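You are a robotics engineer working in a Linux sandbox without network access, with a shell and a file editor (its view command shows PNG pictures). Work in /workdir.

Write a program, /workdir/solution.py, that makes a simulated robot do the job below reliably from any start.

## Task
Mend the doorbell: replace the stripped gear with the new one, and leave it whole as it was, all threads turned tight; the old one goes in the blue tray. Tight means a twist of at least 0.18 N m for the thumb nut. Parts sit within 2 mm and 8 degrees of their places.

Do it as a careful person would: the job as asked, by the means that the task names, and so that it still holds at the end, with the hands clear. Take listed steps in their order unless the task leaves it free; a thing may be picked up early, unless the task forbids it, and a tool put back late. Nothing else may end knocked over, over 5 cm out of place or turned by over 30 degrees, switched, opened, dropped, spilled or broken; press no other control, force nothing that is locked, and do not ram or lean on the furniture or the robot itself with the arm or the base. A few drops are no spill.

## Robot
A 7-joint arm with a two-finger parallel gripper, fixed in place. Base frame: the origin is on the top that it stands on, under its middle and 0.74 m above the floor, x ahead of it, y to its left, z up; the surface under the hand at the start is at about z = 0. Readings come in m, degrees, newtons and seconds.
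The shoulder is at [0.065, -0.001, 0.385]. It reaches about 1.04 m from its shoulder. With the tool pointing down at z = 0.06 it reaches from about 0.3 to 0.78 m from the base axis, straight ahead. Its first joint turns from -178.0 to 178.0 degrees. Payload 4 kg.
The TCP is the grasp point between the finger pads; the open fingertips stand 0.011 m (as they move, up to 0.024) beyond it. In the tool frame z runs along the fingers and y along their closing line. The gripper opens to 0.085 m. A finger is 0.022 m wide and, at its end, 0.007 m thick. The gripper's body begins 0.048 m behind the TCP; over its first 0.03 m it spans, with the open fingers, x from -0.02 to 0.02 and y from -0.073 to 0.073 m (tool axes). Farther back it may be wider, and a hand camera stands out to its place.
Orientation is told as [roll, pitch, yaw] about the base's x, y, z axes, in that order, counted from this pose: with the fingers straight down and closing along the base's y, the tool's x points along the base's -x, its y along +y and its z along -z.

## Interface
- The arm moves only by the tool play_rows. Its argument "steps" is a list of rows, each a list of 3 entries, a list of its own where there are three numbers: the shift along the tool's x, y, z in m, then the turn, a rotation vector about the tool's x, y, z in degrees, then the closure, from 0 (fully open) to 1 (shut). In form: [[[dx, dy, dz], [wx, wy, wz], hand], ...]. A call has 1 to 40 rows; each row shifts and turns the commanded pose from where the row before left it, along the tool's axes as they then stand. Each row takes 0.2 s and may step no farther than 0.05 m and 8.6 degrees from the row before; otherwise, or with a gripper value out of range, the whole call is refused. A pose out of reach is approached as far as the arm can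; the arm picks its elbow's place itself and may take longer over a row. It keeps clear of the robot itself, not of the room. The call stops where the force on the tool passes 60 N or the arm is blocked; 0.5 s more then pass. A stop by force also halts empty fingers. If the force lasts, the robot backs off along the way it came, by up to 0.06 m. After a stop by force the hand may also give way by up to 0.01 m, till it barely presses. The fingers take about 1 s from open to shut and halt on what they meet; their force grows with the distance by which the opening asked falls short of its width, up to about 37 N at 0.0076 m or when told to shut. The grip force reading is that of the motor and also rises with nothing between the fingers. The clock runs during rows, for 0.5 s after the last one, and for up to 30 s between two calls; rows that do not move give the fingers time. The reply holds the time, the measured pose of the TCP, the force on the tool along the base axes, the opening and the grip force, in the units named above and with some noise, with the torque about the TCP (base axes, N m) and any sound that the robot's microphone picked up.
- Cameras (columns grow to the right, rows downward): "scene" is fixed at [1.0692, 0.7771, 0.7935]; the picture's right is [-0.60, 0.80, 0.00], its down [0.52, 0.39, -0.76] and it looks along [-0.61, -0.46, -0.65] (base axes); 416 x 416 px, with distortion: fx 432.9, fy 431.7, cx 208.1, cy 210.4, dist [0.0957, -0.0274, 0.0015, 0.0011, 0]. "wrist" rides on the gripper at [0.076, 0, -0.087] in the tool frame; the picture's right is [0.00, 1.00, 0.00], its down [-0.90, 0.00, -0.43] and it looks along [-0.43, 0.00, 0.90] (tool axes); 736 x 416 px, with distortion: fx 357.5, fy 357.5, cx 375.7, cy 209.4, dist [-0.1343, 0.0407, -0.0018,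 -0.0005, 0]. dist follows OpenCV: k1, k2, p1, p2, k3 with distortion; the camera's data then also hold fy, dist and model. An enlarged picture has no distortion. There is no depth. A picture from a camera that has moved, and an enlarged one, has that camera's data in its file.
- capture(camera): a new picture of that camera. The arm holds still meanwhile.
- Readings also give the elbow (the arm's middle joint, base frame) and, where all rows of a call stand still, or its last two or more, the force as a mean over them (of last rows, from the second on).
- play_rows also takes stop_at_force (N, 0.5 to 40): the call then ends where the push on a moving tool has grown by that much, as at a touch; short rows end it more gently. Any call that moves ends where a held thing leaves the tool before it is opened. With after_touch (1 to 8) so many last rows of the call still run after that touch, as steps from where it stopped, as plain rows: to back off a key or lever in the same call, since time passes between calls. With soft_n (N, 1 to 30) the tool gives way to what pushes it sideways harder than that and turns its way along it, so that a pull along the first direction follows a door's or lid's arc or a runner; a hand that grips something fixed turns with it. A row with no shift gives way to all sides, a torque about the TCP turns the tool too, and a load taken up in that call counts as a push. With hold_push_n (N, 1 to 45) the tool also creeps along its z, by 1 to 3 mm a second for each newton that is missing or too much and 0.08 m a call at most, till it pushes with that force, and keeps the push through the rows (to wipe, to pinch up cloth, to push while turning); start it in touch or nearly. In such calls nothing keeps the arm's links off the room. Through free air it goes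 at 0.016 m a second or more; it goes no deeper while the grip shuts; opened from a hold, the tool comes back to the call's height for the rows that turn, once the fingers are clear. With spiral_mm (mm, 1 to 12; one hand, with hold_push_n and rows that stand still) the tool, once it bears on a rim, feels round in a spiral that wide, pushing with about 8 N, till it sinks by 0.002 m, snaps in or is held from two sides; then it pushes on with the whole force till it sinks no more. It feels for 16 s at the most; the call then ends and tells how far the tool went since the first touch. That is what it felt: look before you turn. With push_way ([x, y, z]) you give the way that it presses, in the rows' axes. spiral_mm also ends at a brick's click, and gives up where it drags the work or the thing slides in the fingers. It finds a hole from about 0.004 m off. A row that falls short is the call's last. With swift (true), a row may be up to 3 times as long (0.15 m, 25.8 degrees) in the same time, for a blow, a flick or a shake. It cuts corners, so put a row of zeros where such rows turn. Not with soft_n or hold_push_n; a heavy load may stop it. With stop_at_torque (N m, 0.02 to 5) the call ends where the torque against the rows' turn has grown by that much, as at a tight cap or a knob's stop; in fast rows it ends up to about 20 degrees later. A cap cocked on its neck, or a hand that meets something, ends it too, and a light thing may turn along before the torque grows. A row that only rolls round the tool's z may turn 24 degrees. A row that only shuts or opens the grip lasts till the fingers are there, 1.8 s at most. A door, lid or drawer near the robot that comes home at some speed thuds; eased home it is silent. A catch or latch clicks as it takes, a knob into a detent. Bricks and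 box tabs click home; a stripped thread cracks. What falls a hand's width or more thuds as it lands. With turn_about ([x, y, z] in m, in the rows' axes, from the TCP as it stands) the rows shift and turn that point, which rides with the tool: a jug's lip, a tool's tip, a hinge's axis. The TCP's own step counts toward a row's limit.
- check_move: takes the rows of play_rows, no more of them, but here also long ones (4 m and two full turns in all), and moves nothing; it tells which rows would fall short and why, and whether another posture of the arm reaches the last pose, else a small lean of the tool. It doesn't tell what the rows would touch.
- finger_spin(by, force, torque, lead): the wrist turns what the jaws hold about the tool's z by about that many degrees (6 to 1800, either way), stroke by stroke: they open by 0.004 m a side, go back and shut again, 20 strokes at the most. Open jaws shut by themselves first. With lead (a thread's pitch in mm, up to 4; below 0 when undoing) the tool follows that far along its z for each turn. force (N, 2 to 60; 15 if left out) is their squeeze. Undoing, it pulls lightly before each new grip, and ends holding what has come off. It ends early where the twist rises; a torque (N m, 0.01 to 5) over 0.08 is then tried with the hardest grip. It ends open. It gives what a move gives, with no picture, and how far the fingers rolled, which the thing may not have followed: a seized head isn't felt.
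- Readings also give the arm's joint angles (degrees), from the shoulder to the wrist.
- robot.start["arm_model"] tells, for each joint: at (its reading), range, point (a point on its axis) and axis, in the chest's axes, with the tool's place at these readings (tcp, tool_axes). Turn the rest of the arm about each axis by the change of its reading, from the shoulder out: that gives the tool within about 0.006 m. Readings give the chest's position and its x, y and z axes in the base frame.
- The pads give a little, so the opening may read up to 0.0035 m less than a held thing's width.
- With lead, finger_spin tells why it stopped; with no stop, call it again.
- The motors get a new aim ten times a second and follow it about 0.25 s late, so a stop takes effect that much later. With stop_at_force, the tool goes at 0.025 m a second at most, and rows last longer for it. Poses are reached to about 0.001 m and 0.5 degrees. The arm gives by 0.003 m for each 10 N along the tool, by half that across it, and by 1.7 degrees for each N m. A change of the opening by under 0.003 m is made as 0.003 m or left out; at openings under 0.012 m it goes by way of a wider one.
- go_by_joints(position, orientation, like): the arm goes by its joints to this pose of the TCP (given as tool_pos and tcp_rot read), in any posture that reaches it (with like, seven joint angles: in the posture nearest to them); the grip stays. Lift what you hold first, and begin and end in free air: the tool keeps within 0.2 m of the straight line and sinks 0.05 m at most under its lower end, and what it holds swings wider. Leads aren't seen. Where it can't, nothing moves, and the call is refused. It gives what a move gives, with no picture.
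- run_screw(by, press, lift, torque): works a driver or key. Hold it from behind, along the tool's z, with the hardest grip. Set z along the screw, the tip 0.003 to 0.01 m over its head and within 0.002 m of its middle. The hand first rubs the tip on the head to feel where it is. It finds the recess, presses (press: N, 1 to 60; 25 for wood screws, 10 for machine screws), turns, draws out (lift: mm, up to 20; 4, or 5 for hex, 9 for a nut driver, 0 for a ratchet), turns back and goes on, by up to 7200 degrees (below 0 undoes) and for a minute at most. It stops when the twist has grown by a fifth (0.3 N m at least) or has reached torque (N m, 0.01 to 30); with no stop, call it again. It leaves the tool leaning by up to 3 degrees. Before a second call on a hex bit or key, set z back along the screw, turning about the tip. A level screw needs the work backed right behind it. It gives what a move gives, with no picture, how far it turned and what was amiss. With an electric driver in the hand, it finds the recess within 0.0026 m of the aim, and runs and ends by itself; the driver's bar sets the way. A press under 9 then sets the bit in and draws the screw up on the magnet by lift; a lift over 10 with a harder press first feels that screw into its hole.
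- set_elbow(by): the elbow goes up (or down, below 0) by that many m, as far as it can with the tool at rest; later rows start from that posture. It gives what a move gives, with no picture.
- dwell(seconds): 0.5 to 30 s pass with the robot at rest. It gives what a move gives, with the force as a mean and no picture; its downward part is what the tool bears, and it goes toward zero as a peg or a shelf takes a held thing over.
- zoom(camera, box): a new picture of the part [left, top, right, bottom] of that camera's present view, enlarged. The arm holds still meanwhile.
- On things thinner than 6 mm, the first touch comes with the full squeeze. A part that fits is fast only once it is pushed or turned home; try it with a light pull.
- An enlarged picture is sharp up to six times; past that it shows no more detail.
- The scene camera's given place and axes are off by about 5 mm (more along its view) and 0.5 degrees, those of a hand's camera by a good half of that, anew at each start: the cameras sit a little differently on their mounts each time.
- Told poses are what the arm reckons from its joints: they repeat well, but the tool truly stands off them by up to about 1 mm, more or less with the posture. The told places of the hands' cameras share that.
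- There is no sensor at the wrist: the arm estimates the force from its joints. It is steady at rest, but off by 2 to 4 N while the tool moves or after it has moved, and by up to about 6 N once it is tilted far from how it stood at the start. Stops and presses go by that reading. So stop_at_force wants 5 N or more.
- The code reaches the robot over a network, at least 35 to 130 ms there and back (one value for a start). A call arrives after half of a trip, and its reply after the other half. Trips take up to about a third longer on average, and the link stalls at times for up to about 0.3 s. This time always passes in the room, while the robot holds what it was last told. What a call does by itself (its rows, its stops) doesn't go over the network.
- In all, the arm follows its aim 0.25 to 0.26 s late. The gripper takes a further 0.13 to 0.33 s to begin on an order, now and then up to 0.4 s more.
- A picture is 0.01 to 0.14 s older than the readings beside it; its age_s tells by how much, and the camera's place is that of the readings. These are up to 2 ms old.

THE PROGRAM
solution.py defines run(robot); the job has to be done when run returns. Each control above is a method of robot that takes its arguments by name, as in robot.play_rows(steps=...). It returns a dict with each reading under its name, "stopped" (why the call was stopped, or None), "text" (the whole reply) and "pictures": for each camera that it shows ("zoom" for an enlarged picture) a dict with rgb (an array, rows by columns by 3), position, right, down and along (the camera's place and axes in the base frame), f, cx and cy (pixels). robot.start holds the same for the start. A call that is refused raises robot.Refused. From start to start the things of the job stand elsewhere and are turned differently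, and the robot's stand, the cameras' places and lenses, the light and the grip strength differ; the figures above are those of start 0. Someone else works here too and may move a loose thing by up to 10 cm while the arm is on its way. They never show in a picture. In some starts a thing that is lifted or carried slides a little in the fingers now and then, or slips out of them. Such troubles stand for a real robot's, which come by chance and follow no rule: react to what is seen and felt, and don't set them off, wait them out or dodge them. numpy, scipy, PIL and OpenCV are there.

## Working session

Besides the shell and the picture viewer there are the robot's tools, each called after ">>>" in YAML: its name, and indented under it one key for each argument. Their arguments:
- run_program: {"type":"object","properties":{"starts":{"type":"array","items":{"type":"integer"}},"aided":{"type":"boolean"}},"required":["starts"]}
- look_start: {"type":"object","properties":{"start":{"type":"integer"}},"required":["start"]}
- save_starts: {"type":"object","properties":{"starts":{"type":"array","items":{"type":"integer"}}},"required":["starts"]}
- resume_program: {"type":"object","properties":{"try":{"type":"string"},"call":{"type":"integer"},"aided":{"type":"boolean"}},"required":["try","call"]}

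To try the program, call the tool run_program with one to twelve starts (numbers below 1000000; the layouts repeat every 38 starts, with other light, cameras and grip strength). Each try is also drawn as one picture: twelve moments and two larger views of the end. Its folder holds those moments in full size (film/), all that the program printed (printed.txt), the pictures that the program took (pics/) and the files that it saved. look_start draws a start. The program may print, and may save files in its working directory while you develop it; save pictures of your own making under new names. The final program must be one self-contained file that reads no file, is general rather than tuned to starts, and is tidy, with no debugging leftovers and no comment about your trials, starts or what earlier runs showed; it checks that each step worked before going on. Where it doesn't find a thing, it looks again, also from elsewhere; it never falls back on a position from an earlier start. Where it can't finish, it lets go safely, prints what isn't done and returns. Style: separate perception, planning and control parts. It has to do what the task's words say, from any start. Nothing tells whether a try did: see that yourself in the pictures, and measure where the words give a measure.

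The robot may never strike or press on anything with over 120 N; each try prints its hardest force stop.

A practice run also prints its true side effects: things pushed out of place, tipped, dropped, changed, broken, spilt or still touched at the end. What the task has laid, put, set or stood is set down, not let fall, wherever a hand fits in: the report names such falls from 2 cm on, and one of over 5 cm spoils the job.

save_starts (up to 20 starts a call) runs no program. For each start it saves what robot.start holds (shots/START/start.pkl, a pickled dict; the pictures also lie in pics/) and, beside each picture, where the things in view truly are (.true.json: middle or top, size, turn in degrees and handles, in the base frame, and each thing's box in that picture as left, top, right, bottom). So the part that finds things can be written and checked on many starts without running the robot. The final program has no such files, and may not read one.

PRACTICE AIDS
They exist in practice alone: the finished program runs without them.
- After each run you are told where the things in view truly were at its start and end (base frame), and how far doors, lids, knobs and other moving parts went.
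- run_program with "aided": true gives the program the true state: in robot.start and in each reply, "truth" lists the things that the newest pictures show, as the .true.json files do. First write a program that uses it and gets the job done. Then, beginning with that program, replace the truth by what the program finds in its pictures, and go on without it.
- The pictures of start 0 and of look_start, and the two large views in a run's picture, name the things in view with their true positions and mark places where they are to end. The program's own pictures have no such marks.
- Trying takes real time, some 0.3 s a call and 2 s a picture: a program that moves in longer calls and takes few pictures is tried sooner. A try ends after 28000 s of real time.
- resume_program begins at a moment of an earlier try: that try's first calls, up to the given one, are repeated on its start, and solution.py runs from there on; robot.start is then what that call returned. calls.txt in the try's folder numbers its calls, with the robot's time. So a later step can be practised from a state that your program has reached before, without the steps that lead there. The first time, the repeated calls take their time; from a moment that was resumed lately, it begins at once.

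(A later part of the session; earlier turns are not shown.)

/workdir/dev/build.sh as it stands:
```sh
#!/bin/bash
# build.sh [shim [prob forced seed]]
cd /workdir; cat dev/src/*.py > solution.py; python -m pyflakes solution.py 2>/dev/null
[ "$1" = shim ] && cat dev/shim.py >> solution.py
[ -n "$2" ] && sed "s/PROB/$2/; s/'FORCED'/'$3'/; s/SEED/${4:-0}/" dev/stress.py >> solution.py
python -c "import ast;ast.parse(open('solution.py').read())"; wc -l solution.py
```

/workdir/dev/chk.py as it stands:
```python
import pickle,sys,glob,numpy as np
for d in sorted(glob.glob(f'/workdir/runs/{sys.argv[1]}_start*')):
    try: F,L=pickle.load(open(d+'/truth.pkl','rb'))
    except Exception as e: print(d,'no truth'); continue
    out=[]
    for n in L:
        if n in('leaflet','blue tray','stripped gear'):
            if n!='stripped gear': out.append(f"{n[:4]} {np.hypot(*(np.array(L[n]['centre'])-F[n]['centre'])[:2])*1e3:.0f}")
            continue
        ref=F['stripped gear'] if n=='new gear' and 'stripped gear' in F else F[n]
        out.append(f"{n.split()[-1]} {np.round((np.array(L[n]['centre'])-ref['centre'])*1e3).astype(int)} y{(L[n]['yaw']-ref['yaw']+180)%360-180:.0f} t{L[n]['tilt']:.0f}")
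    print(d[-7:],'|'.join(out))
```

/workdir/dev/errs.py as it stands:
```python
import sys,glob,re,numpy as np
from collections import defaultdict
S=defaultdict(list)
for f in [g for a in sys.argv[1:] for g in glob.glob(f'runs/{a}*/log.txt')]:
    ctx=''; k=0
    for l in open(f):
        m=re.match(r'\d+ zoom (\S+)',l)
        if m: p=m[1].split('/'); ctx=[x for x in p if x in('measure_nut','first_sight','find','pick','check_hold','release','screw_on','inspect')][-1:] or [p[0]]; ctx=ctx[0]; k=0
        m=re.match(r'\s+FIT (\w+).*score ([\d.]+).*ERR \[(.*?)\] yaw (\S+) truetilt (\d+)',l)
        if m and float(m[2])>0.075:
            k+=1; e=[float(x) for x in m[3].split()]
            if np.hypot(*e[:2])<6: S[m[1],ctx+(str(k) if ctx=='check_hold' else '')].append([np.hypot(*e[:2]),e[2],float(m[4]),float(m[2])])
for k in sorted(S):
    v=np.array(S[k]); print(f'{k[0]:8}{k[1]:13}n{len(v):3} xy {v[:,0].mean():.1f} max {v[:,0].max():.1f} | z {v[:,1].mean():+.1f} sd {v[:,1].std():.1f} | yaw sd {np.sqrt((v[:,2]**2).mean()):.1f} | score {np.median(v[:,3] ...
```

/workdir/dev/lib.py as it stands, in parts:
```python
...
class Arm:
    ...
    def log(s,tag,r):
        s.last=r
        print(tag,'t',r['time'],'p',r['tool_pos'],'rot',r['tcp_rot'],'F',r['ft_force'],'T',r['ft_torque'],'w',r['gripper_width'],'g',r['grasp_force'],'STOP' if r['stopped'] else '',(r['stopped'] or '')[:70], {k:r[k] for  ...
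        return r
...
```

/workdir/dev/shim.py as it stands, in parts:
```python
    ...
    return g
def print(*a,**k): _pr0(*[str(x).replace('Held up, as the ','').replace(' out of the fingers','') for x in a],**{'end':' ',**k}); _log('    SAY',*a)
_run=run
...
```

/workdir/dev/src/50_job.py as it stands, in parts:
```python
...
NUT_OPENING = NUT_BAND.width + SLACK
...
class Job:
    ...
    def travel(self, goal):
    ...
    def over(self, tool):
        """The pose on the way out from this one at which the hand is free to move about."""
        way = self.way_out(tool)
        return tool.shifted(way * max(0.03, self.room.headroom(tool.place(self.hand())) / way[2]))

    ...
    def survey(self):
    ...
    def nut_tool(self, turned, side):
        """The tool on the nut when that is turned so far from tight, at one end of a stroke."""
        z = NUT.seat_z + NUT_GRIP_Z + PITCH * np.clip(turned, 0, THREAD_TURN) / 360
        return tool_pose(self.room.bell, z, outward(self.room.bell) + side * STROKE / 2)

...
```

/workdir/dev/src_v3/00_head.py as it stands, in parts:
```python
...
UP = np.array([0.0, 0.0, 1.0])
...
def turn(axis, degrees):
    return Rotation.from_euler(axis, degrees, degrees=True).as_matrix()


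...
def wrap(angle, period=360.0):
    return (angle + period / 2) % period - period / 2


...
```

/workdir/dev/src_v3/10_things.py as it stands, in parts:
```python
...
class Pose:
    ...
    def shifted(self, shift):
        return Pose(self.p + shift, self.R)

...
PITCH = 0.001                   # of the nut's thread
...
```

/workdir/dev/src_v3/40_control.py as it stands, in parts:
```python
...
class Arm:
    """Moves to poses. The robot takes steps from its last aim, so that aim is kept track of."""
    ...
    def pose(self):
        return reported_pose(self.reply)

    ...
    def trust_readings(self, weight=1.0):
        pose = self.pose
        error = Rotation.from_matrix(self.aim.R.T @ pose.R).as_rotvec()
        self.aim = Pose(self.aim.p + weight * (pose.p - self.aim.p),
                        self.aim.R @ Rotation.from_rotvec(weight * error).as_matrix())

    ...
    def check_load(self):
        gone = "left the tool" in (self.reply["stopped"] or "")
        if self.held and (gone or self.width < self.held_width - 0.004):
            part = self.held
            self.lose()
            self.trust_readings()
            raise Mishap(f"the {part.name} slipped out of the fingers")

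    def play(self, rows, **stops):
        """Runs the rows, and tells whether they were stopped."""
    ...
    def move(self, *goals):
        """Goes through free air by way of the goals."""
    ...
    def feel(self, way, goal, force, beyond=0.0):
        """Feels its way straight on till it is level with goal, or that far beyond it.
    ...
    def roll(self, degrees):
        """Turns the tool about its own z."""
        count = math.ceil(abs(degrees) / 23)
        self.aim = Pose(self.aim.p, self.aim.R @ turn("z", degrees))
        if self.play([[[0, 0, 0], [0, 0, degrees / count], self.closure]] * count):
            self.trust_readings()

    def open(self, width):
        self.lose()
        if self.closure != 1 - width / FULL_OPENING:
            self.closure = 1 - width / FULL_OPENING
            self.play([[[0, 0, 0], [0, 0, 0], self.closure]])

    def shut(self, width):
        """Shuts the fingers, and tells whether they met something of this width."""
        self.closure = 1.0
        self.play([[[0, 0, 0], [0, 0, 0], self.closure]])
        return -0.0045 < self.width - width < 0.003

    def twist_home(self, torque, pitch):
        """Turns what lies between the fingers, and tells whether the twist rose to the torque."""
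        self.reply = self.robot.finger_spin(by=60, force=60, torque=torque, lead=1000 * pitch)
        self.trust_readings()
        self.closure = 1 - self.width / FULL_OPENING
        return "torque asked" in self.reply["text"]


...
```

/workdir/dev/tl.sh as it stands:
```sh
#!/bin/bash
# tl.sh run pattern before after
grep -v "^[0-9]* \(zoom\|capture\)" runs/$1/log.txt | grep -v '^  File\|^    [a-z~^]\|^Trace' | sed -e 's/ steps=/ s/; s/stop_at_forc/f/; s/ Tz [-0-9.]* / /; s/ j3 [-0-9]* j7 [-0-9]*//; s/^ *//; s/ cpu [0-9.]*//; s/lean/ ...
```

```bash
cd /workdir && dev/build.sh shim
```

```text
1829 solution.py
```

>>> run_program:
  starts: [38,39,40,41,43,44,45,46]
  aided: true

```text
start 38: the program ran to its end; ended at 690 s after 340 calls; force stops 0; side effects: none; picture: runs/028_start38/film.png
truly, at the start (base frame, m): new gear middle [0.798, 0.232, 0.004], turned -127.0 degrees; brass gong middle [0.59, 0.41, 0.059], turned -180.0 degrees; thumb nut middle [0.59, 0.41, 0.094], turned -180.0 degrees; scrap top [0.36, 0.39, 0.004], turned 176.0 degrees; leaflet middle [0.495, 0.161, 0.133], turned 176.0 degrees; blue tray middle [0.36, 0.39, 0.013], turned 176.0 degrees
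truly, at the end (base frame, m): brass gong middle [0.59, 0.411, 0.059], turned 179.0 degrees; thumb nut middle [0.59, 0.41, 0.094], turned 1.0 degrees; stripped gear middle [0.361, 0.391, 0.008], turned -107.0 degrees; scrap top [0.36, 0.39, 0.004], turned 176.0 degrees; leaflet middle [0.495, 0.161, 0.133], turned 176.0 degrees; blue tray middle [0.36, 0.39, 0.013], turned 176.0 degrees
The doorbell is mended.

start 39: the program ran to its end; ended at 625 s after 328 calls; force stops 0; side effects: none; picture: runs/028_start39/film.png
truly, at the start (base frame, m): new gear middle [0.647, 0.29, 0.004], turned -169.0 degrees; brass gong middle [0.49, 0.41, 0.059], turned -180.0 degrees; thumb nut middle [0.49, 0.41, 0.094], turned -180.0 degrees; scrap top [0.26, 0.39, 0.004], turned 176.0 degrees; blue tray middle [0.26, 0.39, 0.013], turned 176.0 degrees; maple block middle [-0.044, 0.465, 0.01], turned -90.0 degrees; walnut strip middle [-0.036, 0.31, 0.01], turned -89.0 degrees; maple block middle [-0.116, 0.465, 0.01], turned -89.0 degrees; walnut strip middle [-0.089, 0.31, 0.01], turned -89.0 degrees
truly, at the end (base frame, m): brass gong middle [0.49, 0.411, 0.059], turned -179.0 degrees; thumb nut middle [0.49, 0.41, 0.094], turned 2.0 degrees; stripped gear middle [0.263, 0.392, 0.008], turned -105.0 degrees; scrap top [0.26, 0.39, 0.004], turned 176.0 degrees; blue tray middle [0.26, 0.39, 0.013], turned 176.0 degrees; leaflet middle [0.516, 0.107, 0.133], turned 168.0 degrees
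thumb nut slipped. The doorbell is mended.

start 40: the program ran to its end; ended at 746 s after 355 calls; force stops 0; side effects: none; picture: runs/028_start40/film.png
truly, at the start (base frame, m): new gear middle [0.696, 0.333, 0.004], turned -142.0 degrees; brass gong middle [0.59, 0.41, 0.059], turned -180.0 degrees; thumb nut middle [0.59, 0.41, 0.094], turned -180.0 degrees; scrap top [0.36, 0.39, 0.004], turned 176.0 degrees; leaflet middle [0.43, 0.073, 0.133], turned -168.0 degrees
truly, at the end (base frame, m): brass gong middle [0.59, 0.411, 0.059], turned 180.0 degrees; thumb nut middle [0.59, 0.41, 0.094], turned 27.0 degrees; stripped gear middle [0.359, 0.393, 0.008], turned -107.0 degrees; scrap top [0.36, 0.39, 0.004], turned 176.0 degrees; blue tray middle [0.36, 0.39, 0.013], turned 176.0 degrees; leaflet middle [0.43, 0.073, 0.133], turned -168.0 degrees
The doorbell is mended.

start 41: the program ran to its end; ended at 662 s after 347 calls; force stops 0; side effects: none; picture: runs/028_start41/film.png
truly, at the start (base frame, m): new gear middle [0.772, -0.144, 0.004], turned -71.0 degrees; brass gong middle [0.636, -0.057, 0.059], turned 135.0 degrees; thumb nut middle [0.636, -0.057, 0.094], turned 135.0 degrees; scrap top [0.46, 0.092, 0.004], turned 131.0 degrees; leaflet middle [0.413, -0.23, 0.133], turned 118.0 degrees
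truly, at the end (base frame, m): brass gong middle [0.637, -0.056, 0.059], turned 136.0 degrees; thumb nut middle [0.636, -0.057, 0.094], turned -17.0 degrees; stripped gear middle [0.459, 0.092, 0.008], turned -150.0 degrees; scrap top [0.46, 0.092, 0.004], turned 131.0 degrees; leaflet middle [0.413, -0.23, 0.133], turned 118.0 degrees; blue tray middle [0.46, 0.092, 0.013], turned 131.0 degrees
striker slipped. The doorbell is mended.

start 43: the program ran to its end; ended at 755 s after 376 calls; force stops 0; side effects: none; picture: runs/028_start43/film.png
truly, at the start (base frame, m): new gear middle [0.761, -0.244, 0.004], turned -83.0 degrees; brass gong middle [0.636, -0.198, 0.059], turned 135.0 degrees; thumb nut middle [0.636, -0.198, 0.094], turned 135.0 degrees; scrap top [0.46, -0.05, 0.004], turned 131.0 degrees; blue tray middle [0.46, -0.05, 0.013], turned 131.0 degrees
truly, at the end (base frame, m): brass gong middle [0.637, -0.197, 0.059], turned -84.0 degrees; thumb nut middle [0.636, -0.198, 0.094], turned -46.0 degrees; stripped gear middle [0.46, -0.048, 0.008], turned -149.0 degrees; scrap top [0.46, -0.05, 0.004], turned 131.0 degrees; blue tray middle [0.46, -0.05, 0.013], turned 131.0 degrees; leaflet middle [0.452, -0.451, 0.133], turned 121.0 degrees
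gong slipped. pinion slipped. The doorbell is mended.

start 44: the program ran to its end; ended at 617 s after 321 calls; force stops 0; side effects: none; picture: runs/028_start44/film.png
truly, at the start (base frame, m): new gear middle [0.655, -0.329, 0.004], turned 97.0 degrees; brass gong middle [0.636, -0.198, 0.059], turned 135.0 degrees; thumb nut middle [0.636, -0.198, 0.094], turned 135.0 degrees; scrap top [0.46, -0.049, 0.004], turned 131.0 degrees; blue tray middle [0.46, -0.049, 0.013], turned 131.0 degrees; maple block middle [0.298, 0.218, 0.01], turned -135.0 degrees; walnut strip middle [0.194, 0.103, 0.01], turned -134.0 degrees
truly, at the end (base frame, m): brass gong middle [0.637, -0.198, 0.059], turned 105.0 degrees; thumb nut middle [0.636, -0.198, 0.094], turned -47.0 degrees; stripped gear middle [0.46, -0.048, 0.008], turned -150.0 degrees; scrap top [0.46, -0.049, 0.004], turned 131.0 degrees; leaflet middle [0.436, -0.349, 0.133], turned 143.0 degrees; blue tray middle [0.46, -0.049, 0.013], turned 131.0 degrees
The doorbell is mended.

start 45: the program ran to its end; ended at 592 s after 318 calls; force stops 0; side effects: none; picture: runs/028_start45/film.png
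truly, at the start (base frame, m): new gear middle [0.769, -0.18, 0.004], turned -111.0 degrees; brass gong middle [0.566, -0.127, 0.059], turned 135.0 degrees; thumb nut middle [0.566, -0.127, 0.094], turned 135.0 degrees; scrap top [0.389, 0.021, 0.004], turned 131.0 degrees; leaflet middle [0.263, -0.232, 0.133], turned 116.0 degrees; blue tray middle [0.389, 0.021, 0.013], turned 131.0 degrees
truly, at the end (base frame, m): brass gong middle [0.566, -0.127, 0.059], turned 134.0 degrees; thumb nut middle [0.566, -0.127, 0.094], turned -14.0 degrees; stripped gear middle [0.391, 0.021, 0.008], turned -149.0 degrees; scrap top [0.389, 0.021, 0.004], turned 131.0 degrees; blue tray middle [0.389, 0.021, 0.013], turned 131.0 degrees; leaflet middle [0.263, -0.232, 0.133], turned 116.0 degrees
The doorbell is mended.

start 46: the program ran to its end; ended at 588 s after 303 calls; force stops 0; side effects: none; picture: runs/028_start46/film.png
truly, at the start (base frame, m): new gear middle [0.568, -0.271, 0.004], turned -94.0 degrees; brass gong middle [0.566, -0.127, 0.059], turned 135.0 degrees; thumb nut middle [0.566, -0.127, 0.094], turned 135.0 degrees; scrap top [0.389, 0.021, 0.004], turned 131.0 degrees; blue tray middle [0.389, 0.021, 0.013], turned 131.0 degrees; maple block middle [0.227, 0.289, 0.01], turned -135.0 degrees; maple block middle [0.176, 0.34, 0.01], turned -134.0 degrees
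truly, at the end (base frame, m): brass gong middle [0.566, -0.128, 0.059], turned 134.0 degrees; thumb nut middle [0.566, -0.127, 0.094], turned -9.0 degrees; stripped gear middle [0.39, 0.021, 0.008], turned -149.0 degrees; scrap top [0.389, 0.021, 0.004], turned 131.0 degrees; blue tray middle [0.389, 0.021, 0.013], turned 131.0 degrees; leaflet middle [0.359, -0.367, 0.133], turned 118.0 degrees
The doorbell is mended.
```

```bash
cd /workdir && python dev/chk.py 028 && python dev/errs.py 028 | tail -30; cat > dev/near.sh <<'E'
#!/bin/bash
for d in runs/$1_start*; do echo "${d: -7} slide $(grep -c 'slide_on/\(_feel/\)\?feel' $d/log.txt) twist $(grep -c twist_home $d/log.txt) unwind $(grep -c /unwind $d/log.txt) loc $(grep -c ' LOC ' $d/log.txt) none $(grep -c 'GRASP none' $d/log.txt) low $(grep ' FIT ' $d/log.txt | grep -v 'FIT gear' | grep -c 'score 0.0[0-8]') stops: $(grep STOP $d/log.txt | grep -v 'changed by as much\|twist_home' | sed 's/.*STOP //; s/stopped in row [0-9]*\( of [0-9]*\)\?//' | cut -c1-50 | sort | uniq -c | tr '\n' ';' | tr -s ' ')"; done
E
chmod +x dev/near.sh; dev/near.sh 028; dev/near.sh 027
```

```text
start38 gear [1 0 0] y0 t0|gong [0 1 0] y-1 t0|nut [0 0 0] y-179 t0|leaf 0|blue 0|pinion [0 1 0] y0 t0|striker [0 1 0] y-180 t0
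start39 gear [0 0 0] y0 t0|gong [0 1 0] y1 t0|nut [0 0 0] y-178 t0|blue 0|leaf 0|pinion [0 0 0] y0 t0|striker [0 1 0] y0 t0
start40 gear [1 0 0] y0 t0|gong [0 1 0] y0 t0|nut [0 0 0] y-153 t0|leaf 0|blue 0|pinion [0 0 0] y1 t0|striker [0 1 0] y-179 t0
start41 gear [0 1 0] y90 t0|gong [1 1 0] y1 t0|nut [0 0 0] y-152 t0|leaf 0|blue 0|pinion [0 1 0] y0 t0|striker [0 1 0] y0 t0
start43 gear [0 0 0] y90 t0|gong [1 1 0] y141 t0|nut [0 0 0] y179 t0|blue 0|leaf 1|pinion [0 0 0] y91 t0|striker [1 0 0] y1 t0
start44 gear [0 0 0] y-180 t0|gong [1 0 0] y-30 t0|nut [0 0 0] y178 t0|blue 0|leaf 0|pinion [0 0 0] y1 t0|striker [0 1 0] y1 t0|square [0 0 0] y0 t0
start45 gear [0 1 0] y0 t0|gong [0 0 0] y-1 t0|nut [0 0 0] y-149 t0|leaf 0|blue 0|pinion [0 0 0] y0 t0|striker [0 0 0] y0 t0
start46 gear [0 0 0] y0 t0|gong [ 0 -1  0] y-1 t0|nut [0 0 0] y-144 t0|blue 0|leaf 0|pinion [ 0 -1  0] y0 t0|striker [ 0 -1  0] y0 t0
gear    check_hold2  n 21 xy 1.1 max 1.9 | z -0.3 sd 0.6 | yaw sd 0.4 | score 0.23 min 0.183
gear    find         n 29 xy 1.0 max 2.4 | z +0.0 sd 0.0 | yaw sd 0.3 | score 0.22 min 0.165
gear    first_sight  n  8 xy 1.3 max 2.4 | z +0.0 sd 0.0 | yaw sd 0.2 | score 0.24 min 0.206
gear    pick         n 21 xy 1.1 max 1.9 | z -0.1 sd 0.3 | yaw sd 0.4 | score 0.21 min 0.134
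gear    release      n 21 xy 1.1 max 2.1 | z -0.0 sd 0.5 | yaw sd 0.3 | score 0.23 min 0.169
gong    check_hold1  n 16 xy 1.0 max 1.8 | z -0.6 sd 0.9 | yaw sd 0.3 | score 0.15 min 0.116
gong    check_hold2  n 16 xy 1.1 max 1.8 | z -0.0 sd 0.6 | yaw sd 0.3 | score 0.14 min 0.115
gong    find         n 17 xy 1.1 max 2.2 | z +0.0 sd 0.0 | yaw sd 0.2 | score 0.14 min 0.095
gong    first_sight  n  8 xy 1.0 max 1.6 | z +0.0 sd 0.0 | yaw sd 0.3 | score 0.14 min 0.105
gong    pick         n 17 xy 1.1 max 2.0 | z +0.0 sd 0.0 | yaw sd 0.2 | score 0.14 min 0.112
gong    release      n 16 xy 1.1 max 2.2 | z +0.5 sd 0.8 | yaw sd 0.3 | score 0.15 min 0.093
nut     check_hold1  n 16 xy 0.9 max 1.7 | z -0.5 sd 0.5 | yaw sd 0.7 | score 0.30 min 0.265
nut     check_hold2  n 16 xy 0.9 max 1.8 | z -0.1 sd 0.5 | yaw sd 0.6 | score 0.27 min 0.254
nut     find         n  9 xy 0.9 max 1.6 | z +0.4 sd 0.0 | yaw sd 0.6 | score 0.18 min 0.142
nut     measure_nut  n 23 xy 2.7 max 5.9 | z +1.8 sd 3.7 | yaw sd 0.3 | score 0.21 min 0.183
nut     pick         n  9 xy 0.9 max 1.3 | z +0.4 sd 0.0 | yaw sd 0.5 | score 0.24 min 0.193
nut     release      n  8 xy 1.0 max 1.7 | z +0.4 sd 0.2 | yaw sd 0.4 | score 0.30 min 0.262
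nut     screw_on     n  8 xy 1.0 max 1.4 | z +0.6 sd 0.3 | yaw sd 0.5 | score 0.24 min 0.218
pinion  check_hold1  n 16 xy 1.1 max 2.1 | z -0.4 sd 0.5 | yaw sd 0.4 | score 0.14 min 0.109
pinion  check_hold2  n 16 xy 1.1 max 1.9 | z -0.1 sd 0.6 | yaw sd 0.4 | score 0.14 min 0.100
pinion  find         n 17 xy 1.1 max 1.9 | z -0.5 sd 0.0 | yaw sd 0.4 | score 0.18 min 0.129
pinion  first_sight  n  8 xy 1.1 max 2.0 | z -0.5 sd 0.0 | yaw sd 0.4 | score 0.19 min 0.173
pinion  pick         n 17 xy 1.2 max 1.9 | z -0.5 sd 0.0 | yaw sd 0.5 | score 0.14 min 0.103
pinion  release      n 16 xy 1.1 max 2.0 | z -0.3 sd 0.3 | yaw sd 0.3 | score 0.20 min 0.134
striker check_hold1  n 16 xy 1.0 max 1.7 | z -0.6 sd 0.5 | yaw sd 0.4 | score 0.20 min 0.173
striker check_hold2  n 16 xy 1.0 max 1.7 | z -0.0 sd 0.4 | yaw sd 0.4 | score 0.19 min 0.170
striker find         n 19 xy 0.9 max 1.9 | z +0.0 sd 0.0 | yaw sd 0.3 | score 0.18 min 0.155
striker first_sight  n  8 xy 0.9 max 1.6 | z +0.0 sd 0.0 | yaw sd 0.3 | score 0.17 min 0.153
striker pick         n 17 xy 1.3 max 1.8 | z +0.0 sd 0.0 | yaw sd 0.4 | score 0.15 min 0.100
striker release      n 16 xy 1.1 max 2.4 | z +1.1 sd 0.5 | yaw sd 0.4 | score 0.18 min 0.165
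start38 slide 5 twist 1 unwind 0 loc 2 none 0 low 1 stops: 
start39 slide 5 twist 1 unwind 0 loc 2 none 0 low 0 stops:  1 : the held thing left the tool; the commanded pose;
start40 slide 5 twist 3 unwind 0 loc 2 none 0 low 1 stops: 
start41 slide 6 twist 1 unwind 1 loc 2 none 0 low 0 stops:  1 : the held thing left the tool; the commanded pose;
start43 slide 5 twist 1 unwind 0 loc 3 none 0 low 0 stops:  2 : the held thing left the tool; the commanded pose;
start44 slide 5 twist 1 unwind 0 loc 2 none 0 low 1 stops: 
start45 slide 5 twist 1 unwind 0 loc 1 none 0 low 0 stops: 
start46 slide 5 twist 1 unwind 0 loc 1 none 0 low 0 stops: 
start21 slide 5 twist 1 unwind 0 loc 4 none 0 low 0 stops:  1 : the held thing left the tool; the commanded pose;
start22 slide 5 twist 1 unwind 1 loc 9 none 0 low 2 stops: 
start25 slide 5 twist 1 unwind 0 loc 5 none 0 low 0 stops: 
start26 slide 5 twist 1 unwind 0 loc 4 none 0 low 0 stops: 
start28 slide 5 twist 2 unwind 0 loc 4 none 0 low 0 stops:  2 : the held thing left the tool; the commanded pose;
start29 slide 5 twist 1 unwind 2 loc 15 none 0 low 2 stops:  1 : the held thing left the tool; the commanded pose;
```

```bash
cd /workdir && for s in 38 40 44 43; do echo == $s; grep "SAY\|LOC \|GRASP\|TRUE leaflet\|TRUE square\|TRUE new gear" runs/028_start$s/log.txt | grep -v "lean 0 .*plain True" | sed -e 's/^ *//; s/ cpu [0-9.]*//; s/Held up, as the//; s/ out of the fingers//' | cut -c1-160 | awk '!/TRUE new gear/ || c++<3'; done; grep -h " FIT " runs/028_start*/log.txt | grep -v "FIT gear" | grep 'score 0.0[0-8]' | cut -c1-200; grep twist_home runs/028_start40/log.txt | cut -c1-400
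```

```text
== 38
TRUE new gear (0.798, 0.232, 0.004) -127.0 0 0.0
TRUE leaflet (0.495, 0.161, 0.133) 176.0 0 0.0
LOC gear [7.988e-01 2.323e-01 4.000e-04] yaw 53.1 lean 0.5 score 0.160 from [0.789 0.237 0.004] ERR [0.7 0.3 0.4] yaw 0.1 truetilt 0
GRASP new gear lean 0 w 0.0355 grip 326.25 plain False tilt 20 rest [20.  0.] wt 2
GRASP new gear lean 0 w 0.0355 grip 326.25 plain False tilt 20 rest [20.  0.] wt 2
TRUE new gear (0.798, 0.231, 0.005) -127.0 0 0.001
TRUE new gear (0.799, 0.232, 0.062) -127.0 0 0.058
LOC striker [0.4307 0.5383 0.001 ] yaw 90.5 lean 1.2 score 0.139 from [0.43  0.537 0.005] ERR [-0.2  1.3  1. ] yaw -0.5 truetilt 0
SAY The doorbell is mended.
== 40
TRUE new gear (0.696, 0.333, 0.004) -142.0 0 0.0
TRUE leaflet (0.43, 0.073, 0.133) -168.0 0 0.0
LOC gear [0.6966 0.3324 0.0008] yaw 38.0 lean 0.5 score 0.250 from [0.696 0.333 0.004] ERR [ 0.6 -0.6  0.8] yaw 0.0 truetilt 0
GRASP new gear lean 0 w 0.0355 grip 281.25 plain False tilt 10 rest [10.  0.] wt -68
GRASP new gear lean 0 w 0.0355 grip 281.25 plain False tilt 10 rest [10.  0.] wt -68
TRUE new gear (0.696, 0.332, 0.062) -142.0 0 0.058
TRUE new gear (0.476, 0.275, 0.062) -142.0 0 0.058
LOC striker [0.5071 0.2898 0.0007] yaw 93.1 lean 0.6 score 0.152 from [0.507 0.291 0.005] ERR [ 1.1 -0.2  0.7] yaw 0.1 truetilt 0
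SAY The doorbell is mended.
== 44
TRUE new gear (0.655, -0.329, 0.004) 97.0 0 0.0
TRUE leaflet (0.436, -0.349, 0.133) 143.0 0 0.0
LOC gear [ 0.6539 -0.329   0.0007] yaw 7.0 lean 0.6 score 0.237 from [ 0.654 -0.33   0.004] ERR [-1.1 -0.   0.7] yaw -0.0 truetilt 0
TRUE new gear (0.654, -0.329, 0.004) 97.0 0 0.0
TRUE new gear (0.654, -0.329, 0.061) 97.0 0 0.057
LOC gong [0.4982 0.1005 0.001 ] yaw 0.0 lean 0.3 score 0.144 from [0.501 0.095 0.023] ERR [-1.7 -0.5  1. ] yaw 0.0 truetilt 0
SAY The doorbell is mended.
== 43
TRUE new gear (0.761, -0.244, 0.004) -83.0 0 0.0
TRUE leaflet (0.453, -0.45, 0.133) 121.0 0 0.0
LOC gear [ 7.597e-01 -2.425e-01 -5.000e-04] yaw 7.1 lean 0.4 score 0.251 from [ 0.759 -0.243  0.004] ERR [-1.3  1.5 -0.5] yaw 0.1 truetilt 0
GRASP new gear lean 0 w 0.0355 grip 348.75 plain False tilt 10 rest [10.  0.] wt 15
GRASP new gear lean 0 w 0.0355 grip 348.75 plain False tilt 10 rest [10.  0.] wt 15
TRUE new gear (0.762, -0.243, 0.062) -83.0 0 0.058
TRUE new gear (0.65, -0.36, 0.062) -84.0 0 0.057
TRUE leaflet (0.452, -0.451, 0.133) 121.0 0 0.0
SAY  gong slipped.
LOC gong [ 5.656e-01 -3.494e-01 -5.000e-04] yaw -0.0 lean 1.2 score 0.151 from [ 0.567 -0.348  0.023] ERR [-1.1  1.2 -0.5] yaw -0.0 truetilt 0
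SAY  pinion slipped.
LOC pinion [ 0.7199 -0.1081  0.0011] yaw 47.3 lean 0.0 score 0.157 from [ 0.72  -0.108  0.012] ERR [-0.1  0.9  0.6] yaw 0.3 truetilt 0
SAY The doorbell is mended.
    FIT striker [0.4991 0.5441 0.    ] yaw -79.1 lean 0.0 score 0.006 d [6.3 0.8 0. ] cpu 0.1 ERR [68.1  7.1  0. ] yaw 9.9 truetilt 0
    FIT striker [0.5671 0.2754 0.    ] yaw 77.7 lean 0.0 score 0.008 d [-2.8  5.6  0. ] cpu 0.1 ERR [ 61.1 -14.6  -0. ] yaw -15.3 truetilt 0
    FIT gong [0.5398 0.0589 0.    ] yaw 134.6 lean 0.0 score 0.018 d [-0.5  5.4  0. ] cpu 0.0 ERR [ 39.8 -42.1   0. ] yaw -0.4 truetilt 0
331 persist/screw_on/<genexpr>/run_down/twist_home by=60 force=60 torque=0.25 lead=1.0 t 675.4 [0.5904, 0.4103, 0.1091] [0.0, -0.1, 157.6] F [-1.5, -2.9, 1.3] Tz 0.09 w 0.0388 j3 20 j7 -51  {'fingers rolled': 60.0, 'strokes': 1}
340 persist/screw_on/<genexpr>/run_down/twist_home by=60 force=60 torque=0.25 lead=1.0 t 703.5 [0.5908, 0.4101, 0.1088] [0.0, 0.1, 157.6] F [-3.9, -1.4, 1.1] Tz 0.19 w 0.0388 j3 24 j7 -49  {'fingers rolled': 60.0, 'strokes': 1}
349 persist/screw_on/<genexpr>/run_down/twist_home by=60 force=60 torque=0.25 lead=1.0 t 739.7 [0.5904, 0.4105, 0.1093] [0.1, 0.0, 169.8] F [0.4, -0.8, 1.0] Tz 0.09 w 0.0388 j3 31 j7 -34 STOP the twist at the wrist rose to the torque asked for {'fingers rolled': 43.0, 'strokes': 2}
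```

```bash
cd /workdir && dev/tl.sh 028_start43 "TRUE leaflet (0.452" 8 3 200; echo; grep "run_down" runs/028_start40/log.txt | tail -36 | sed -e 's/.*run_down\///; s/ steps=[0-9]*//; s/ j3.*j7 [-0-9]*//' | cut -c1-150; grep "TRUE thumb" runs/028_start40/log.txt | tail -5
```

```text
110 pick_up/pick/settle/move s1 t 229.6 [0.6354,-0.1976,0.1267] [-0.1,0.0,165.4] F [0.9,-0.2,-0.1] w 0.0394 
111 <genexpr>/pick_up/pick/feel s8 f=8 t 231.9 [0.6361,-0.1977,0.0981] [-0.1,0.1,165.4] F [0.3,-0.8,-0.5] w 0.0394 
112 <genexpr>/pick_up/pick/shut s1 t 233.3 [0.636,-0.1979,0.0979] [-0.1,0.1,165.4] F [0.3,-1.1,-0.4] w 0.0255 
FIT gong [ 0.6358 -0.1974 0.036 ] yaw 135.4 l 0.0 score 0.135 d [0.3 0.3 0. ] ERR [-0.2 0.6 0. ] yaw 0.4 tt 0
114 <genexpr>/pick_up/pick/feel s18 f=12 t 237.8 [0.6352,-0.1975,0.1664] [-0.1,0.1,165.4] F [1.6,-0.1,-2.4] w 0.0255 
TRUE brass gong (0.636,-0.198,0.128) 135.0 0 0.105
115 park/set_down/travel/move s14 t 242.2 [0.5669,-0.3241,0.1205] [-0.1,0.1,165.4] F [1.7,-0.9,-0.7] w 0.0 STOP row 14: the held thing left the tool; the commanded pose is now the measured one 
TRUE brass gong (0.567,-0.351,0.023) 141.0 0 0.0
TRUE leaflet (0.452,-0.451,0.133) 121.0 0 0.0
SAY Held up,as the gong slipped out of the fingers.
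116 persist/recover/let_go/open s1 t 243.8 [0.5668,-0.3241,0.1203] [-0.1,0.1,165.4] F [1.8,-1.1,-0.5] w 0.0299 
117 persist/recover/feel s8 f=20 t 246.2 [0.5668,-0.3247,0.1507] [-0.1,0.1,165.4] F [1.1,0.2,-1.0] w 0.0299 

open t 624.6 [0.5915, 0.4101, 0.1106] [0.1, 0.0, 92.7] F [-1.3, -2.7, 0.9] Tz 0.09 w 0.0396  
roll t 629.1 [0.5915, 0.4099, 0.1105] [0.0, 0.0, -17.2] F [-0.7, -1.6, 0.4] Tz 0.15 w 0.0396  
grip_nut/move t 629.9 [0.5913, 0.41, 0.1102] [0.0, 0.0, -17.4] F [-0.1, -0.3, 0.1] Tz 0.15 w 0.0396  
grip_nut/shut t 631.3 [0.5913, 0.4099, 0.1103] [0.0, 0.0, -17.4] F [-0.6, -0.9, 0.7] Tz 0.16 w 0.026  
roll t 635.9 [0.5904, 0.4109, 0.1091] [0.2, 0.0, 92.7] F [-3.8, -1.6, 1.9] Tz 0.09 w 0.026  
open t 637.3 [0.5911, 0.4103, 0.1093] [0.2, 0.1, 92.7] F [-2.5, -1.5, 1.2] Tz 0.05 w 0.0388  
roll t 642.0 [0.591, 0.41, 0.1101] [0.0, 0.2, -16.9] F [-2.2, -1.6, 1.6] Tz -0.01 w 0.0388  
grip_nut/move t 642.8 [0.5907, 0.4101, 0.1089] [0.0, 0.2, -17.0] F [-1.0, -2.5, 1.6] Tz 0.05 w 0.0388  
grip_nut/shut t 644.2 [0.5906, 0.41, 0.1089] [0.0, 0.2, -17.1] F [-1.5, -3.2, 2.5] Tz 0.04 w 0.0256  
roll t 648.7 [0.5905, 0.4098, 0.1089] [0.2, 0.0, 92.9] F [-4.2, -3.8, 0.2] Tz 0.24 w 0.0256  
open t 649.9 [0.5909, 0.4101, 0.1089] [0.2, 0.0, 92.9] F [-2.7, 0.4, -0.9] Tz 0.1 w 0.0396  
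roll t 654.8 [0.5908, 0.4096, 0.1088] [0.0, 0.0, -16.9] F [-2.2, -1.9, 1.3] Tz 0.05 w 0.0396  
grip_nut/move t 655.6 [0.5908, 0.4096, 0.1089] [0.0, 0.0, -17.0] F [-2.3, -2.0, 1.0] Tz 0.04 w 0.0396  
grip_nut/shut t 657.0 [0.5908, 0.4099, 0.1089] [0.1, 0.0, -17.4] F [-2.0, -2.4, 1.0] Tz -0.05 w 0.026  
roll t 661.6 [0.5905, 0.4098, 0.1088] [0.3, 0.1, 92.8] F [-3.7, -4.0, 2.0] Tz 0.13 w 0.0256  
open t 662.8 [0.5914, 0.4104, 0.1087] [0.2, 0.0, 92.7] F [-2.2, -0.6, -0.2] Tz 0.03 w 0.0396  
move t 666.6 [0.5912, 0.4098, 0.1092] [0.1, 0.1, -142.4] F [-1.4, 0.4, 1.5] Tz 0.03 w 0.0396  
twist_home by=60 force=60 torque=0.25 lead=1.0 t 675.4 [0.5904, 0.4103, 0.1091] [0.0, -0.1, 157.6] F [-1.5, -2.9, 1.3] Tz 0.09 w 0.0388  {'fingers rol
open t 676.3 [0.5905, 0.4103, 0.1091] [0.0, -0.1, 157.6] F [-1.5, -2.9, 1.3] Tz 0.09 w 0.0388  
move t 678.5 [0.5908, 0.4098, 0.1082] [0.2, 0.0, 92.4] F [-2.1, -1.0, -0.4] Tz 0.03 w 0.0388  
roll t 683.0 [0.5917, 0.4098, 0.1093] [0.2, -0.1, -17.0] F [-4.1, -1.6, -0.1] Tz 0.19 w 0.0388  
grip_nut/move t 683.8 [0.5913, 0.41, 0.109] [0.1, -0.1, -17.3] F [-4.0, -1.7, -0.2] Tz 0.22 w 0.0388  
grip_nut/shut t 685.3 [0.5913, 0.4099, 0.1091] [0.1, -0.1, -17.3] F [-3.8, -1.8, -0.5] Tz 0.25 w 0.026  
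roll t 689.7 [0.5904, 0.4105, 0.1097] [0.1, 0.0, 92.6] F [-5.0, -2.8, 0.4] Tz 0.23 w 0.026  
open t 691.2 [0.5916, 0.4102, 0.1089] [0.1, 0.0, 92.5] F [-1.3, -0.5, -0.3] Tz 0.05 w 0.0396  
move t 695.0 [0.5914, 0.4094, 0.1088] [0.1, 0.0, -142.1] F [-1.3, -0.5, 0.0] Tz 0.08 w 0.0396  
twist_home by=60 force=60 torque=0.25 lead=1.0 t 703.5 [0.5908, 0.4101, 0.1088] [0.0, 0.1, 157.6] F [-3.9, -1.4, 1.1] Tz 0.19 w 0.0388  {'fingers roll
open t 704.4 [0.5908, 0.4101, 0.1087] [0.0, 0.1, 157.6] F [-4.0, -1.3, 0.9] Tz 0.19 w 0.0388  
move t 706.6 [0.5908, 0.4105, 0.1087] [0.0, 0.0, 92.7] F [-1.6, 0.4, 0.8] Tz 0.15 w 0.0388  
roll t 711.1 [0.591, 0.4101, 0.1095] [0.2, 0.0, -16.9] F [-1.8, -0.6, -0.4] Tz -0.11 w 0.0388  
grip_nut/move t 712.0 [0.5907, 0.41, 0.1091] [0.1, 0.0, -17.1] F [-1.4, -0.6, 0.4] Tz -0.05 w 0.0388  
grip_nut/shut t 713.5 [0.5907, 0.4099, 0.1092] [0.1, 0.0, -17.0] F [-1.5, -0.9, 1.1] Tz -0.01 w 0.026  
roll t 718.0 [0.5904, 0.4099, 0.1093] [0.2, 0.1, 93.0] F [-1.4, -1.9, 1.2] Tz 0.18 w 0.026  
open t 719.4 [0.5904, 0.4099, 0.1093] [0.2, 0.1, 92.9] F [-1.1, -1.1, 0.6] Tz 0.01 w 0.0388  
move t 723.3 [0.5912, 0.4099, 0.1095] [0.1, 0.1, -142.0] F [-2.4, -0.9, 0.2] Tz -0.05 w 0.0388  
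twist_home by=60 force=60 torque=0.25 lead=1.0 t 739.7 [0.5904, 0.4105, 0.1093] [0.1, 0.0, 169.8] F [0.4, -0.8, 1.0] Tz 0.09 w 0.0388 STOP the twist a
        TRUE thumb nut (0.59, 0.41, 0.094) 31.0 0 0.082
        TRUE thumb nut (0.59, 0.41, 0.094) 30.0 0 0.082
        TRUE thumb nut (0.59, 0.41, 0.094) 29.0 0 0.082
        TRUE thumb nut (0.59, 0.41, 0.094) 28.0 0 0.082
        TRUE thumb nut (0.59, 0.41, 0.094) 27.0 0 0.082
```

```bash
cd /workdir && cat dev/x.sh; sed -n '318,332p' runs/028_start40/calls.txt | cut -c1-140; grep -n "^3[12][0-9] " runs/028_start40/log.txt | sed -e 's/.*run_down\///; s/ steps=[0-9]*//; s/ j3.*j7 [-0-9]*//' | cut -c1-60 | tail -20; ls runs/017_start*/ | head -20; grep -h . runs/017_start*/printed.txt | head -40 | cut -c1-220
```

```text
#!/bin/bash
# x.sh experiment.py : solution.py = src + experiment
cd /workdir; cat dev/src/*.py $1 > solution.py
318 635.9 s play_rows
319 637.3 s play_rows
320 642.0 s play_rows
321 642.8 s play_rows
322 644.2 s play_rows
323 648.7 s play_rows
324 649.9 s play_rows
325 654.8 s play_rows
326 655.6 s play_rows
327 657.0 s play_rows
328 661.6 s play_rows
329 662.8 s play_rows
330 666.6 s play_rows
331 675.4 s finger_spin
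332 676.3 s play_rows
roll t 616.6 [0.591, 0.4099, 0.1115] [0.0, 0.0, -17.1] F [-2
grip_nut/move t 617.5 [0.591, 0.4101, 0.1101] [0.0, 0.0, -17
grip_nut/shut t 618.9 [0.591, 0.4101, 0.1102] [-0.1, 0.0, -1
roll t 623.4 [0.5906, 0.4109, 0.1094] [0.2, 0.0, 92.7] F [-5
open t 624.6 [0.5915, 0.4101, 0.1106] [0.1, 0.0, 92.7] F [-1
roll t 629.1 [0.5915, 0.4099, 0.1105] [0.0, 0.0, -17.2] F [-
grip_nut/move t 629.9 [0.5913, 0.41, 0.1102] [0.0, 0.0, -17.
grip_nut/shut t 631.3 [0.5913, 0.4099, 0.1103] [0.0, 0.0, -1
roll t 635.9 [0.5904, 0.4109, 0.1091] [0.2, 0.0, 92.7] F [-3
open t 637.3 [0.5911, 0.4103, 0.1093] [0.2, 0.1, 92.7] F [-2
roll t 642.0 [0.591, 0.41, 0.1101] [0.0, 0.2, -16.9] F [-2.2
grip_nut/move t 642.8 [0.5907, 0.4101, 0.1089] [0.0, 0.2, -1
grip_nut/shut t 644.2 [0.5906, 0.41, 0.1089] [0.0, 0.2, -17.
roll t 648.7 [0.5905, 0.4098, 0.1089] [0.2, 0.0, 92.9] F [-4
open t 649.9 [0.5909, 0.4101, 0.1089] [0.2, 0.0, 92.9] F [-2
roll t 654.8 [0.5908, 0.4096, 0.1088] [0.0, 0.0, -16.9] F [-
grip_nut/move t 655.6 [0.5908, 0.4096, 0.1089] [0.0, 0.0, -1
grip_nut/shut t 657.0 [0.5908, 0.4099, 0.1089] [0.1, 0.0, -1
roll t 661.6 [0.5905, 0.4098, 0.1088] [0.3, 0.1, 92.8] F [-3
open t 662.8 [0.5914, 0.4104, 0.1087] [0.2, 0.0, 92.7] F [-2
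calls.txt
film
film.png
printed.txt
solution.py
grip 40.0 0.0259
0.1 [-58.0]
0.05/[-60.0] 0.12/[-63.0] 0.14/[-64.0] 0.10/[-65.0] 0.18/[-65.0] 0.08/[-65.0] 0.08/[-65.0] 0.17/[-65.0] 0.09/[-65.0] 0.23/[-66.0] 0.41/[-68.0] 0.25/[-70.0] 0.34/[-71.0] 0.15/[-71.0] 0.20/[-72.0] 0.09/[-72.0] 0.14/[-72.0]
open 0.07 [-74.0]
0.2 True -2 0.01 0.01 [-74.0]
 open 0.1
0.25 True -2 0.01 -0.18 [-74.0]
 open 0.0
0.3 True -5 0.08 -0.07 [-74.0]
 open 0.08
0.4 False -56 -0.02 0.28 [-77.0]
 open 0.08
0.2 60 the twist at the wrist rose to the torque asked for 1.0 2
0.25 60 the twist at the wrist rose to the torque asked for 21.0 2
0.3 60 the twist at the wrist rose to the torque asked for 2.0 2
0.2 15 the twist at the wrist rose to the torque asked for 0.0 2
```

```bash
cd /workdir && cat > dev/x5.py <<'E'
def run(robot):
    arm=Arm(robot); arm.closure=1-arm.width/0.085
    def ny(r): return [t['yaw'] for t in r.get('truth') or [] if t['name']=='thumb nut']
    def tw(total,step,torque):
        y0=arm.pose.yaw
        st=arm.play([[[0,0,0],[0,0,step],arm.closure]]*int(total/step),stop_at_torque=torque); arm.trust_readings()
        return f"{int(st)}@{-wrap(arm.pose.yaw-y0):.0f}"
    print('empty',tw(30,3,0.1),tw(30,3,0.15)); arm.roll(-50)
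    arm.shut(0.025); print('grip',arm.reply['grasp_force'])
    print('loose',[tw(30,3,t) for t in (0.1,0.15,0.22,0.22)],ny(arm.reply))
    print('home',tw(120,3,0.22),ny(arm.reply))
    base=arm.aim
    for torque,step in ((0.22,3),(0.25,3),(0.25,8),(0.3,3),(0.35,3)):
        out=[]
        for k in range(4):
            arm.open(0.039); arm.move(Pose(base.p,base.R@turn('z',-100+8*k))); arm.shut(0.025)
            out.append(tw(72,step,torque))
        print(torque,step,out,ny(arm.reply))
    arm.open(0.039); arm.move(Pose(base.p,base.R@turn('z',-100))); arm.shut(0.025)
    out=[]
    for k in range(24):
        arm.roll(2); out.append(round(robot.dwell(seconds=1)['ft_torque'][2],2))
    print(out); arm.open(0.039); print([round(robot.dwell(seconds=1)['ft_torque'][2],2) for _ in range(5)],ny(arm.reply))
E
dev/x.sh dev/x5.py
```

```text
(no output)
```

>>> resume_program:
  try: "028_start40"
  call: 321
  aided: true

```text
start 40: the program ran to its end; ended at 869 s after 146 calls; force stops 0; side effects: none; picture: runs/029_start40/film.png
truly, at the start (base frame, m): new gear middle [0.696, 0.333, 0.004], turned -142.0 degrees; brass gong middle [0.59, 0.41, 0.059], turned -180.0 degrees; thumb nut middle [0.59, 0.41, 0.094], turned -180.0 degrees; scrap top [0.36, 0.39, 0.004], turned 176.0 degrees; leaflet middle [0.43, 0.073, 0.133], turned -168.0 degrees
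truly, at the end (base frame, m): brass gong middle [0.59, 0.411, 0.059], turned 180.0 degrees; thumb nut middle [0.59, 0.41, 0.094], turned 26.0 degrees; stripped gear middle [0.359, 0.393, 0.008], turned -107.0 degrees; scrap top [0.36, 0.39, 0.004], turned 176.0 degrees; blue tray middle [0.36, 0.39, 0.013], turned 176.0 degrees; leaflet middle [0.43, 0.073, 0.133], turned -168.0 degrees
empty 0@30 0@30
grip 32.6
loose ['1@7', '0@30', '0@30', '0@30'] [126.0]
home 1@13 [112.0]
0.22 3 ['1@53', '1@10', '1@10', '1@2'] [41.0]
0.25 3 ['1@2', '1@1', '1@1', '0@71'] [34.0]
0.25 8 ['1@6', '1@2', '1@38', '1@11'] [33.0]
0.3 3 ['1@6', '1@2', '1@42', '1@10'] [32.0]
0.35 3 ['1@10', '1@6', '0@72', '1@15'] [30.0]
[0.21, 0.19, 0.08, -0.04, 0.12, 0.13, 0.22, 0.28, 0.26, 0.28, 0.11, 0.13, 0.24, 0.15, 0.26, 0.21, 0.06, 0.23, 0.16, 0.27, 0.21, 0.32, 0.26, 0.27]
[0.07, 0.06, 0.07, 0.07, 0.07] [26.0]
```

```bash
cd /workdir && cat > dev/x6.py <<'E'
def run(robot):
    job=Job(robot); arm=job.arm; job.survey()
    Y=[None]
    def ny():
        r=robot.capture(camera='wrist'); y=[t['yaw'] for t in r.get('truth') or [] if t['name']=='thumb nut'][0]
        if Y[0] is None: Y[0]=y
        return round(wrap(Y[0]-y))
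    tool=job.nut_tool(0,0); job.travel(job.over(tool)); arm.open(NUT_OPENING); arm.feel(-UP,tool,8); ny()
    arm.shut(0.025); print('grip',arm.reply['grasp_force'],end=' '); arm.roll(-60); print('undone',ny(),end=' ')
    arm.open(NUT_OPENING)
    for f in (3,6,12,20):
        arm.move(tool.shifted(0*UP)); arm.reply=robot.finger_spin(by=90,force=f); arm.trust_readings(); arm.closure=1-arm.width/0.085
        print(f'f{f}:',ny(),end=' '); arm.open(NUT_OPENING)
    for k in range(3):
        arm.move(job.nut_tool(0,0)); arm.roll(-100); arm.shut(0.025); arm.roll(200); arm.open(NUT_OPENING); print('stroke',ny(),end=' ')
    arm.move(job.nut_tool(0,0)); print(arm.twist_home(0.25,PITCH),ny())
E
dev/x.sh dev/x6.py
```

```text
(no output)
```

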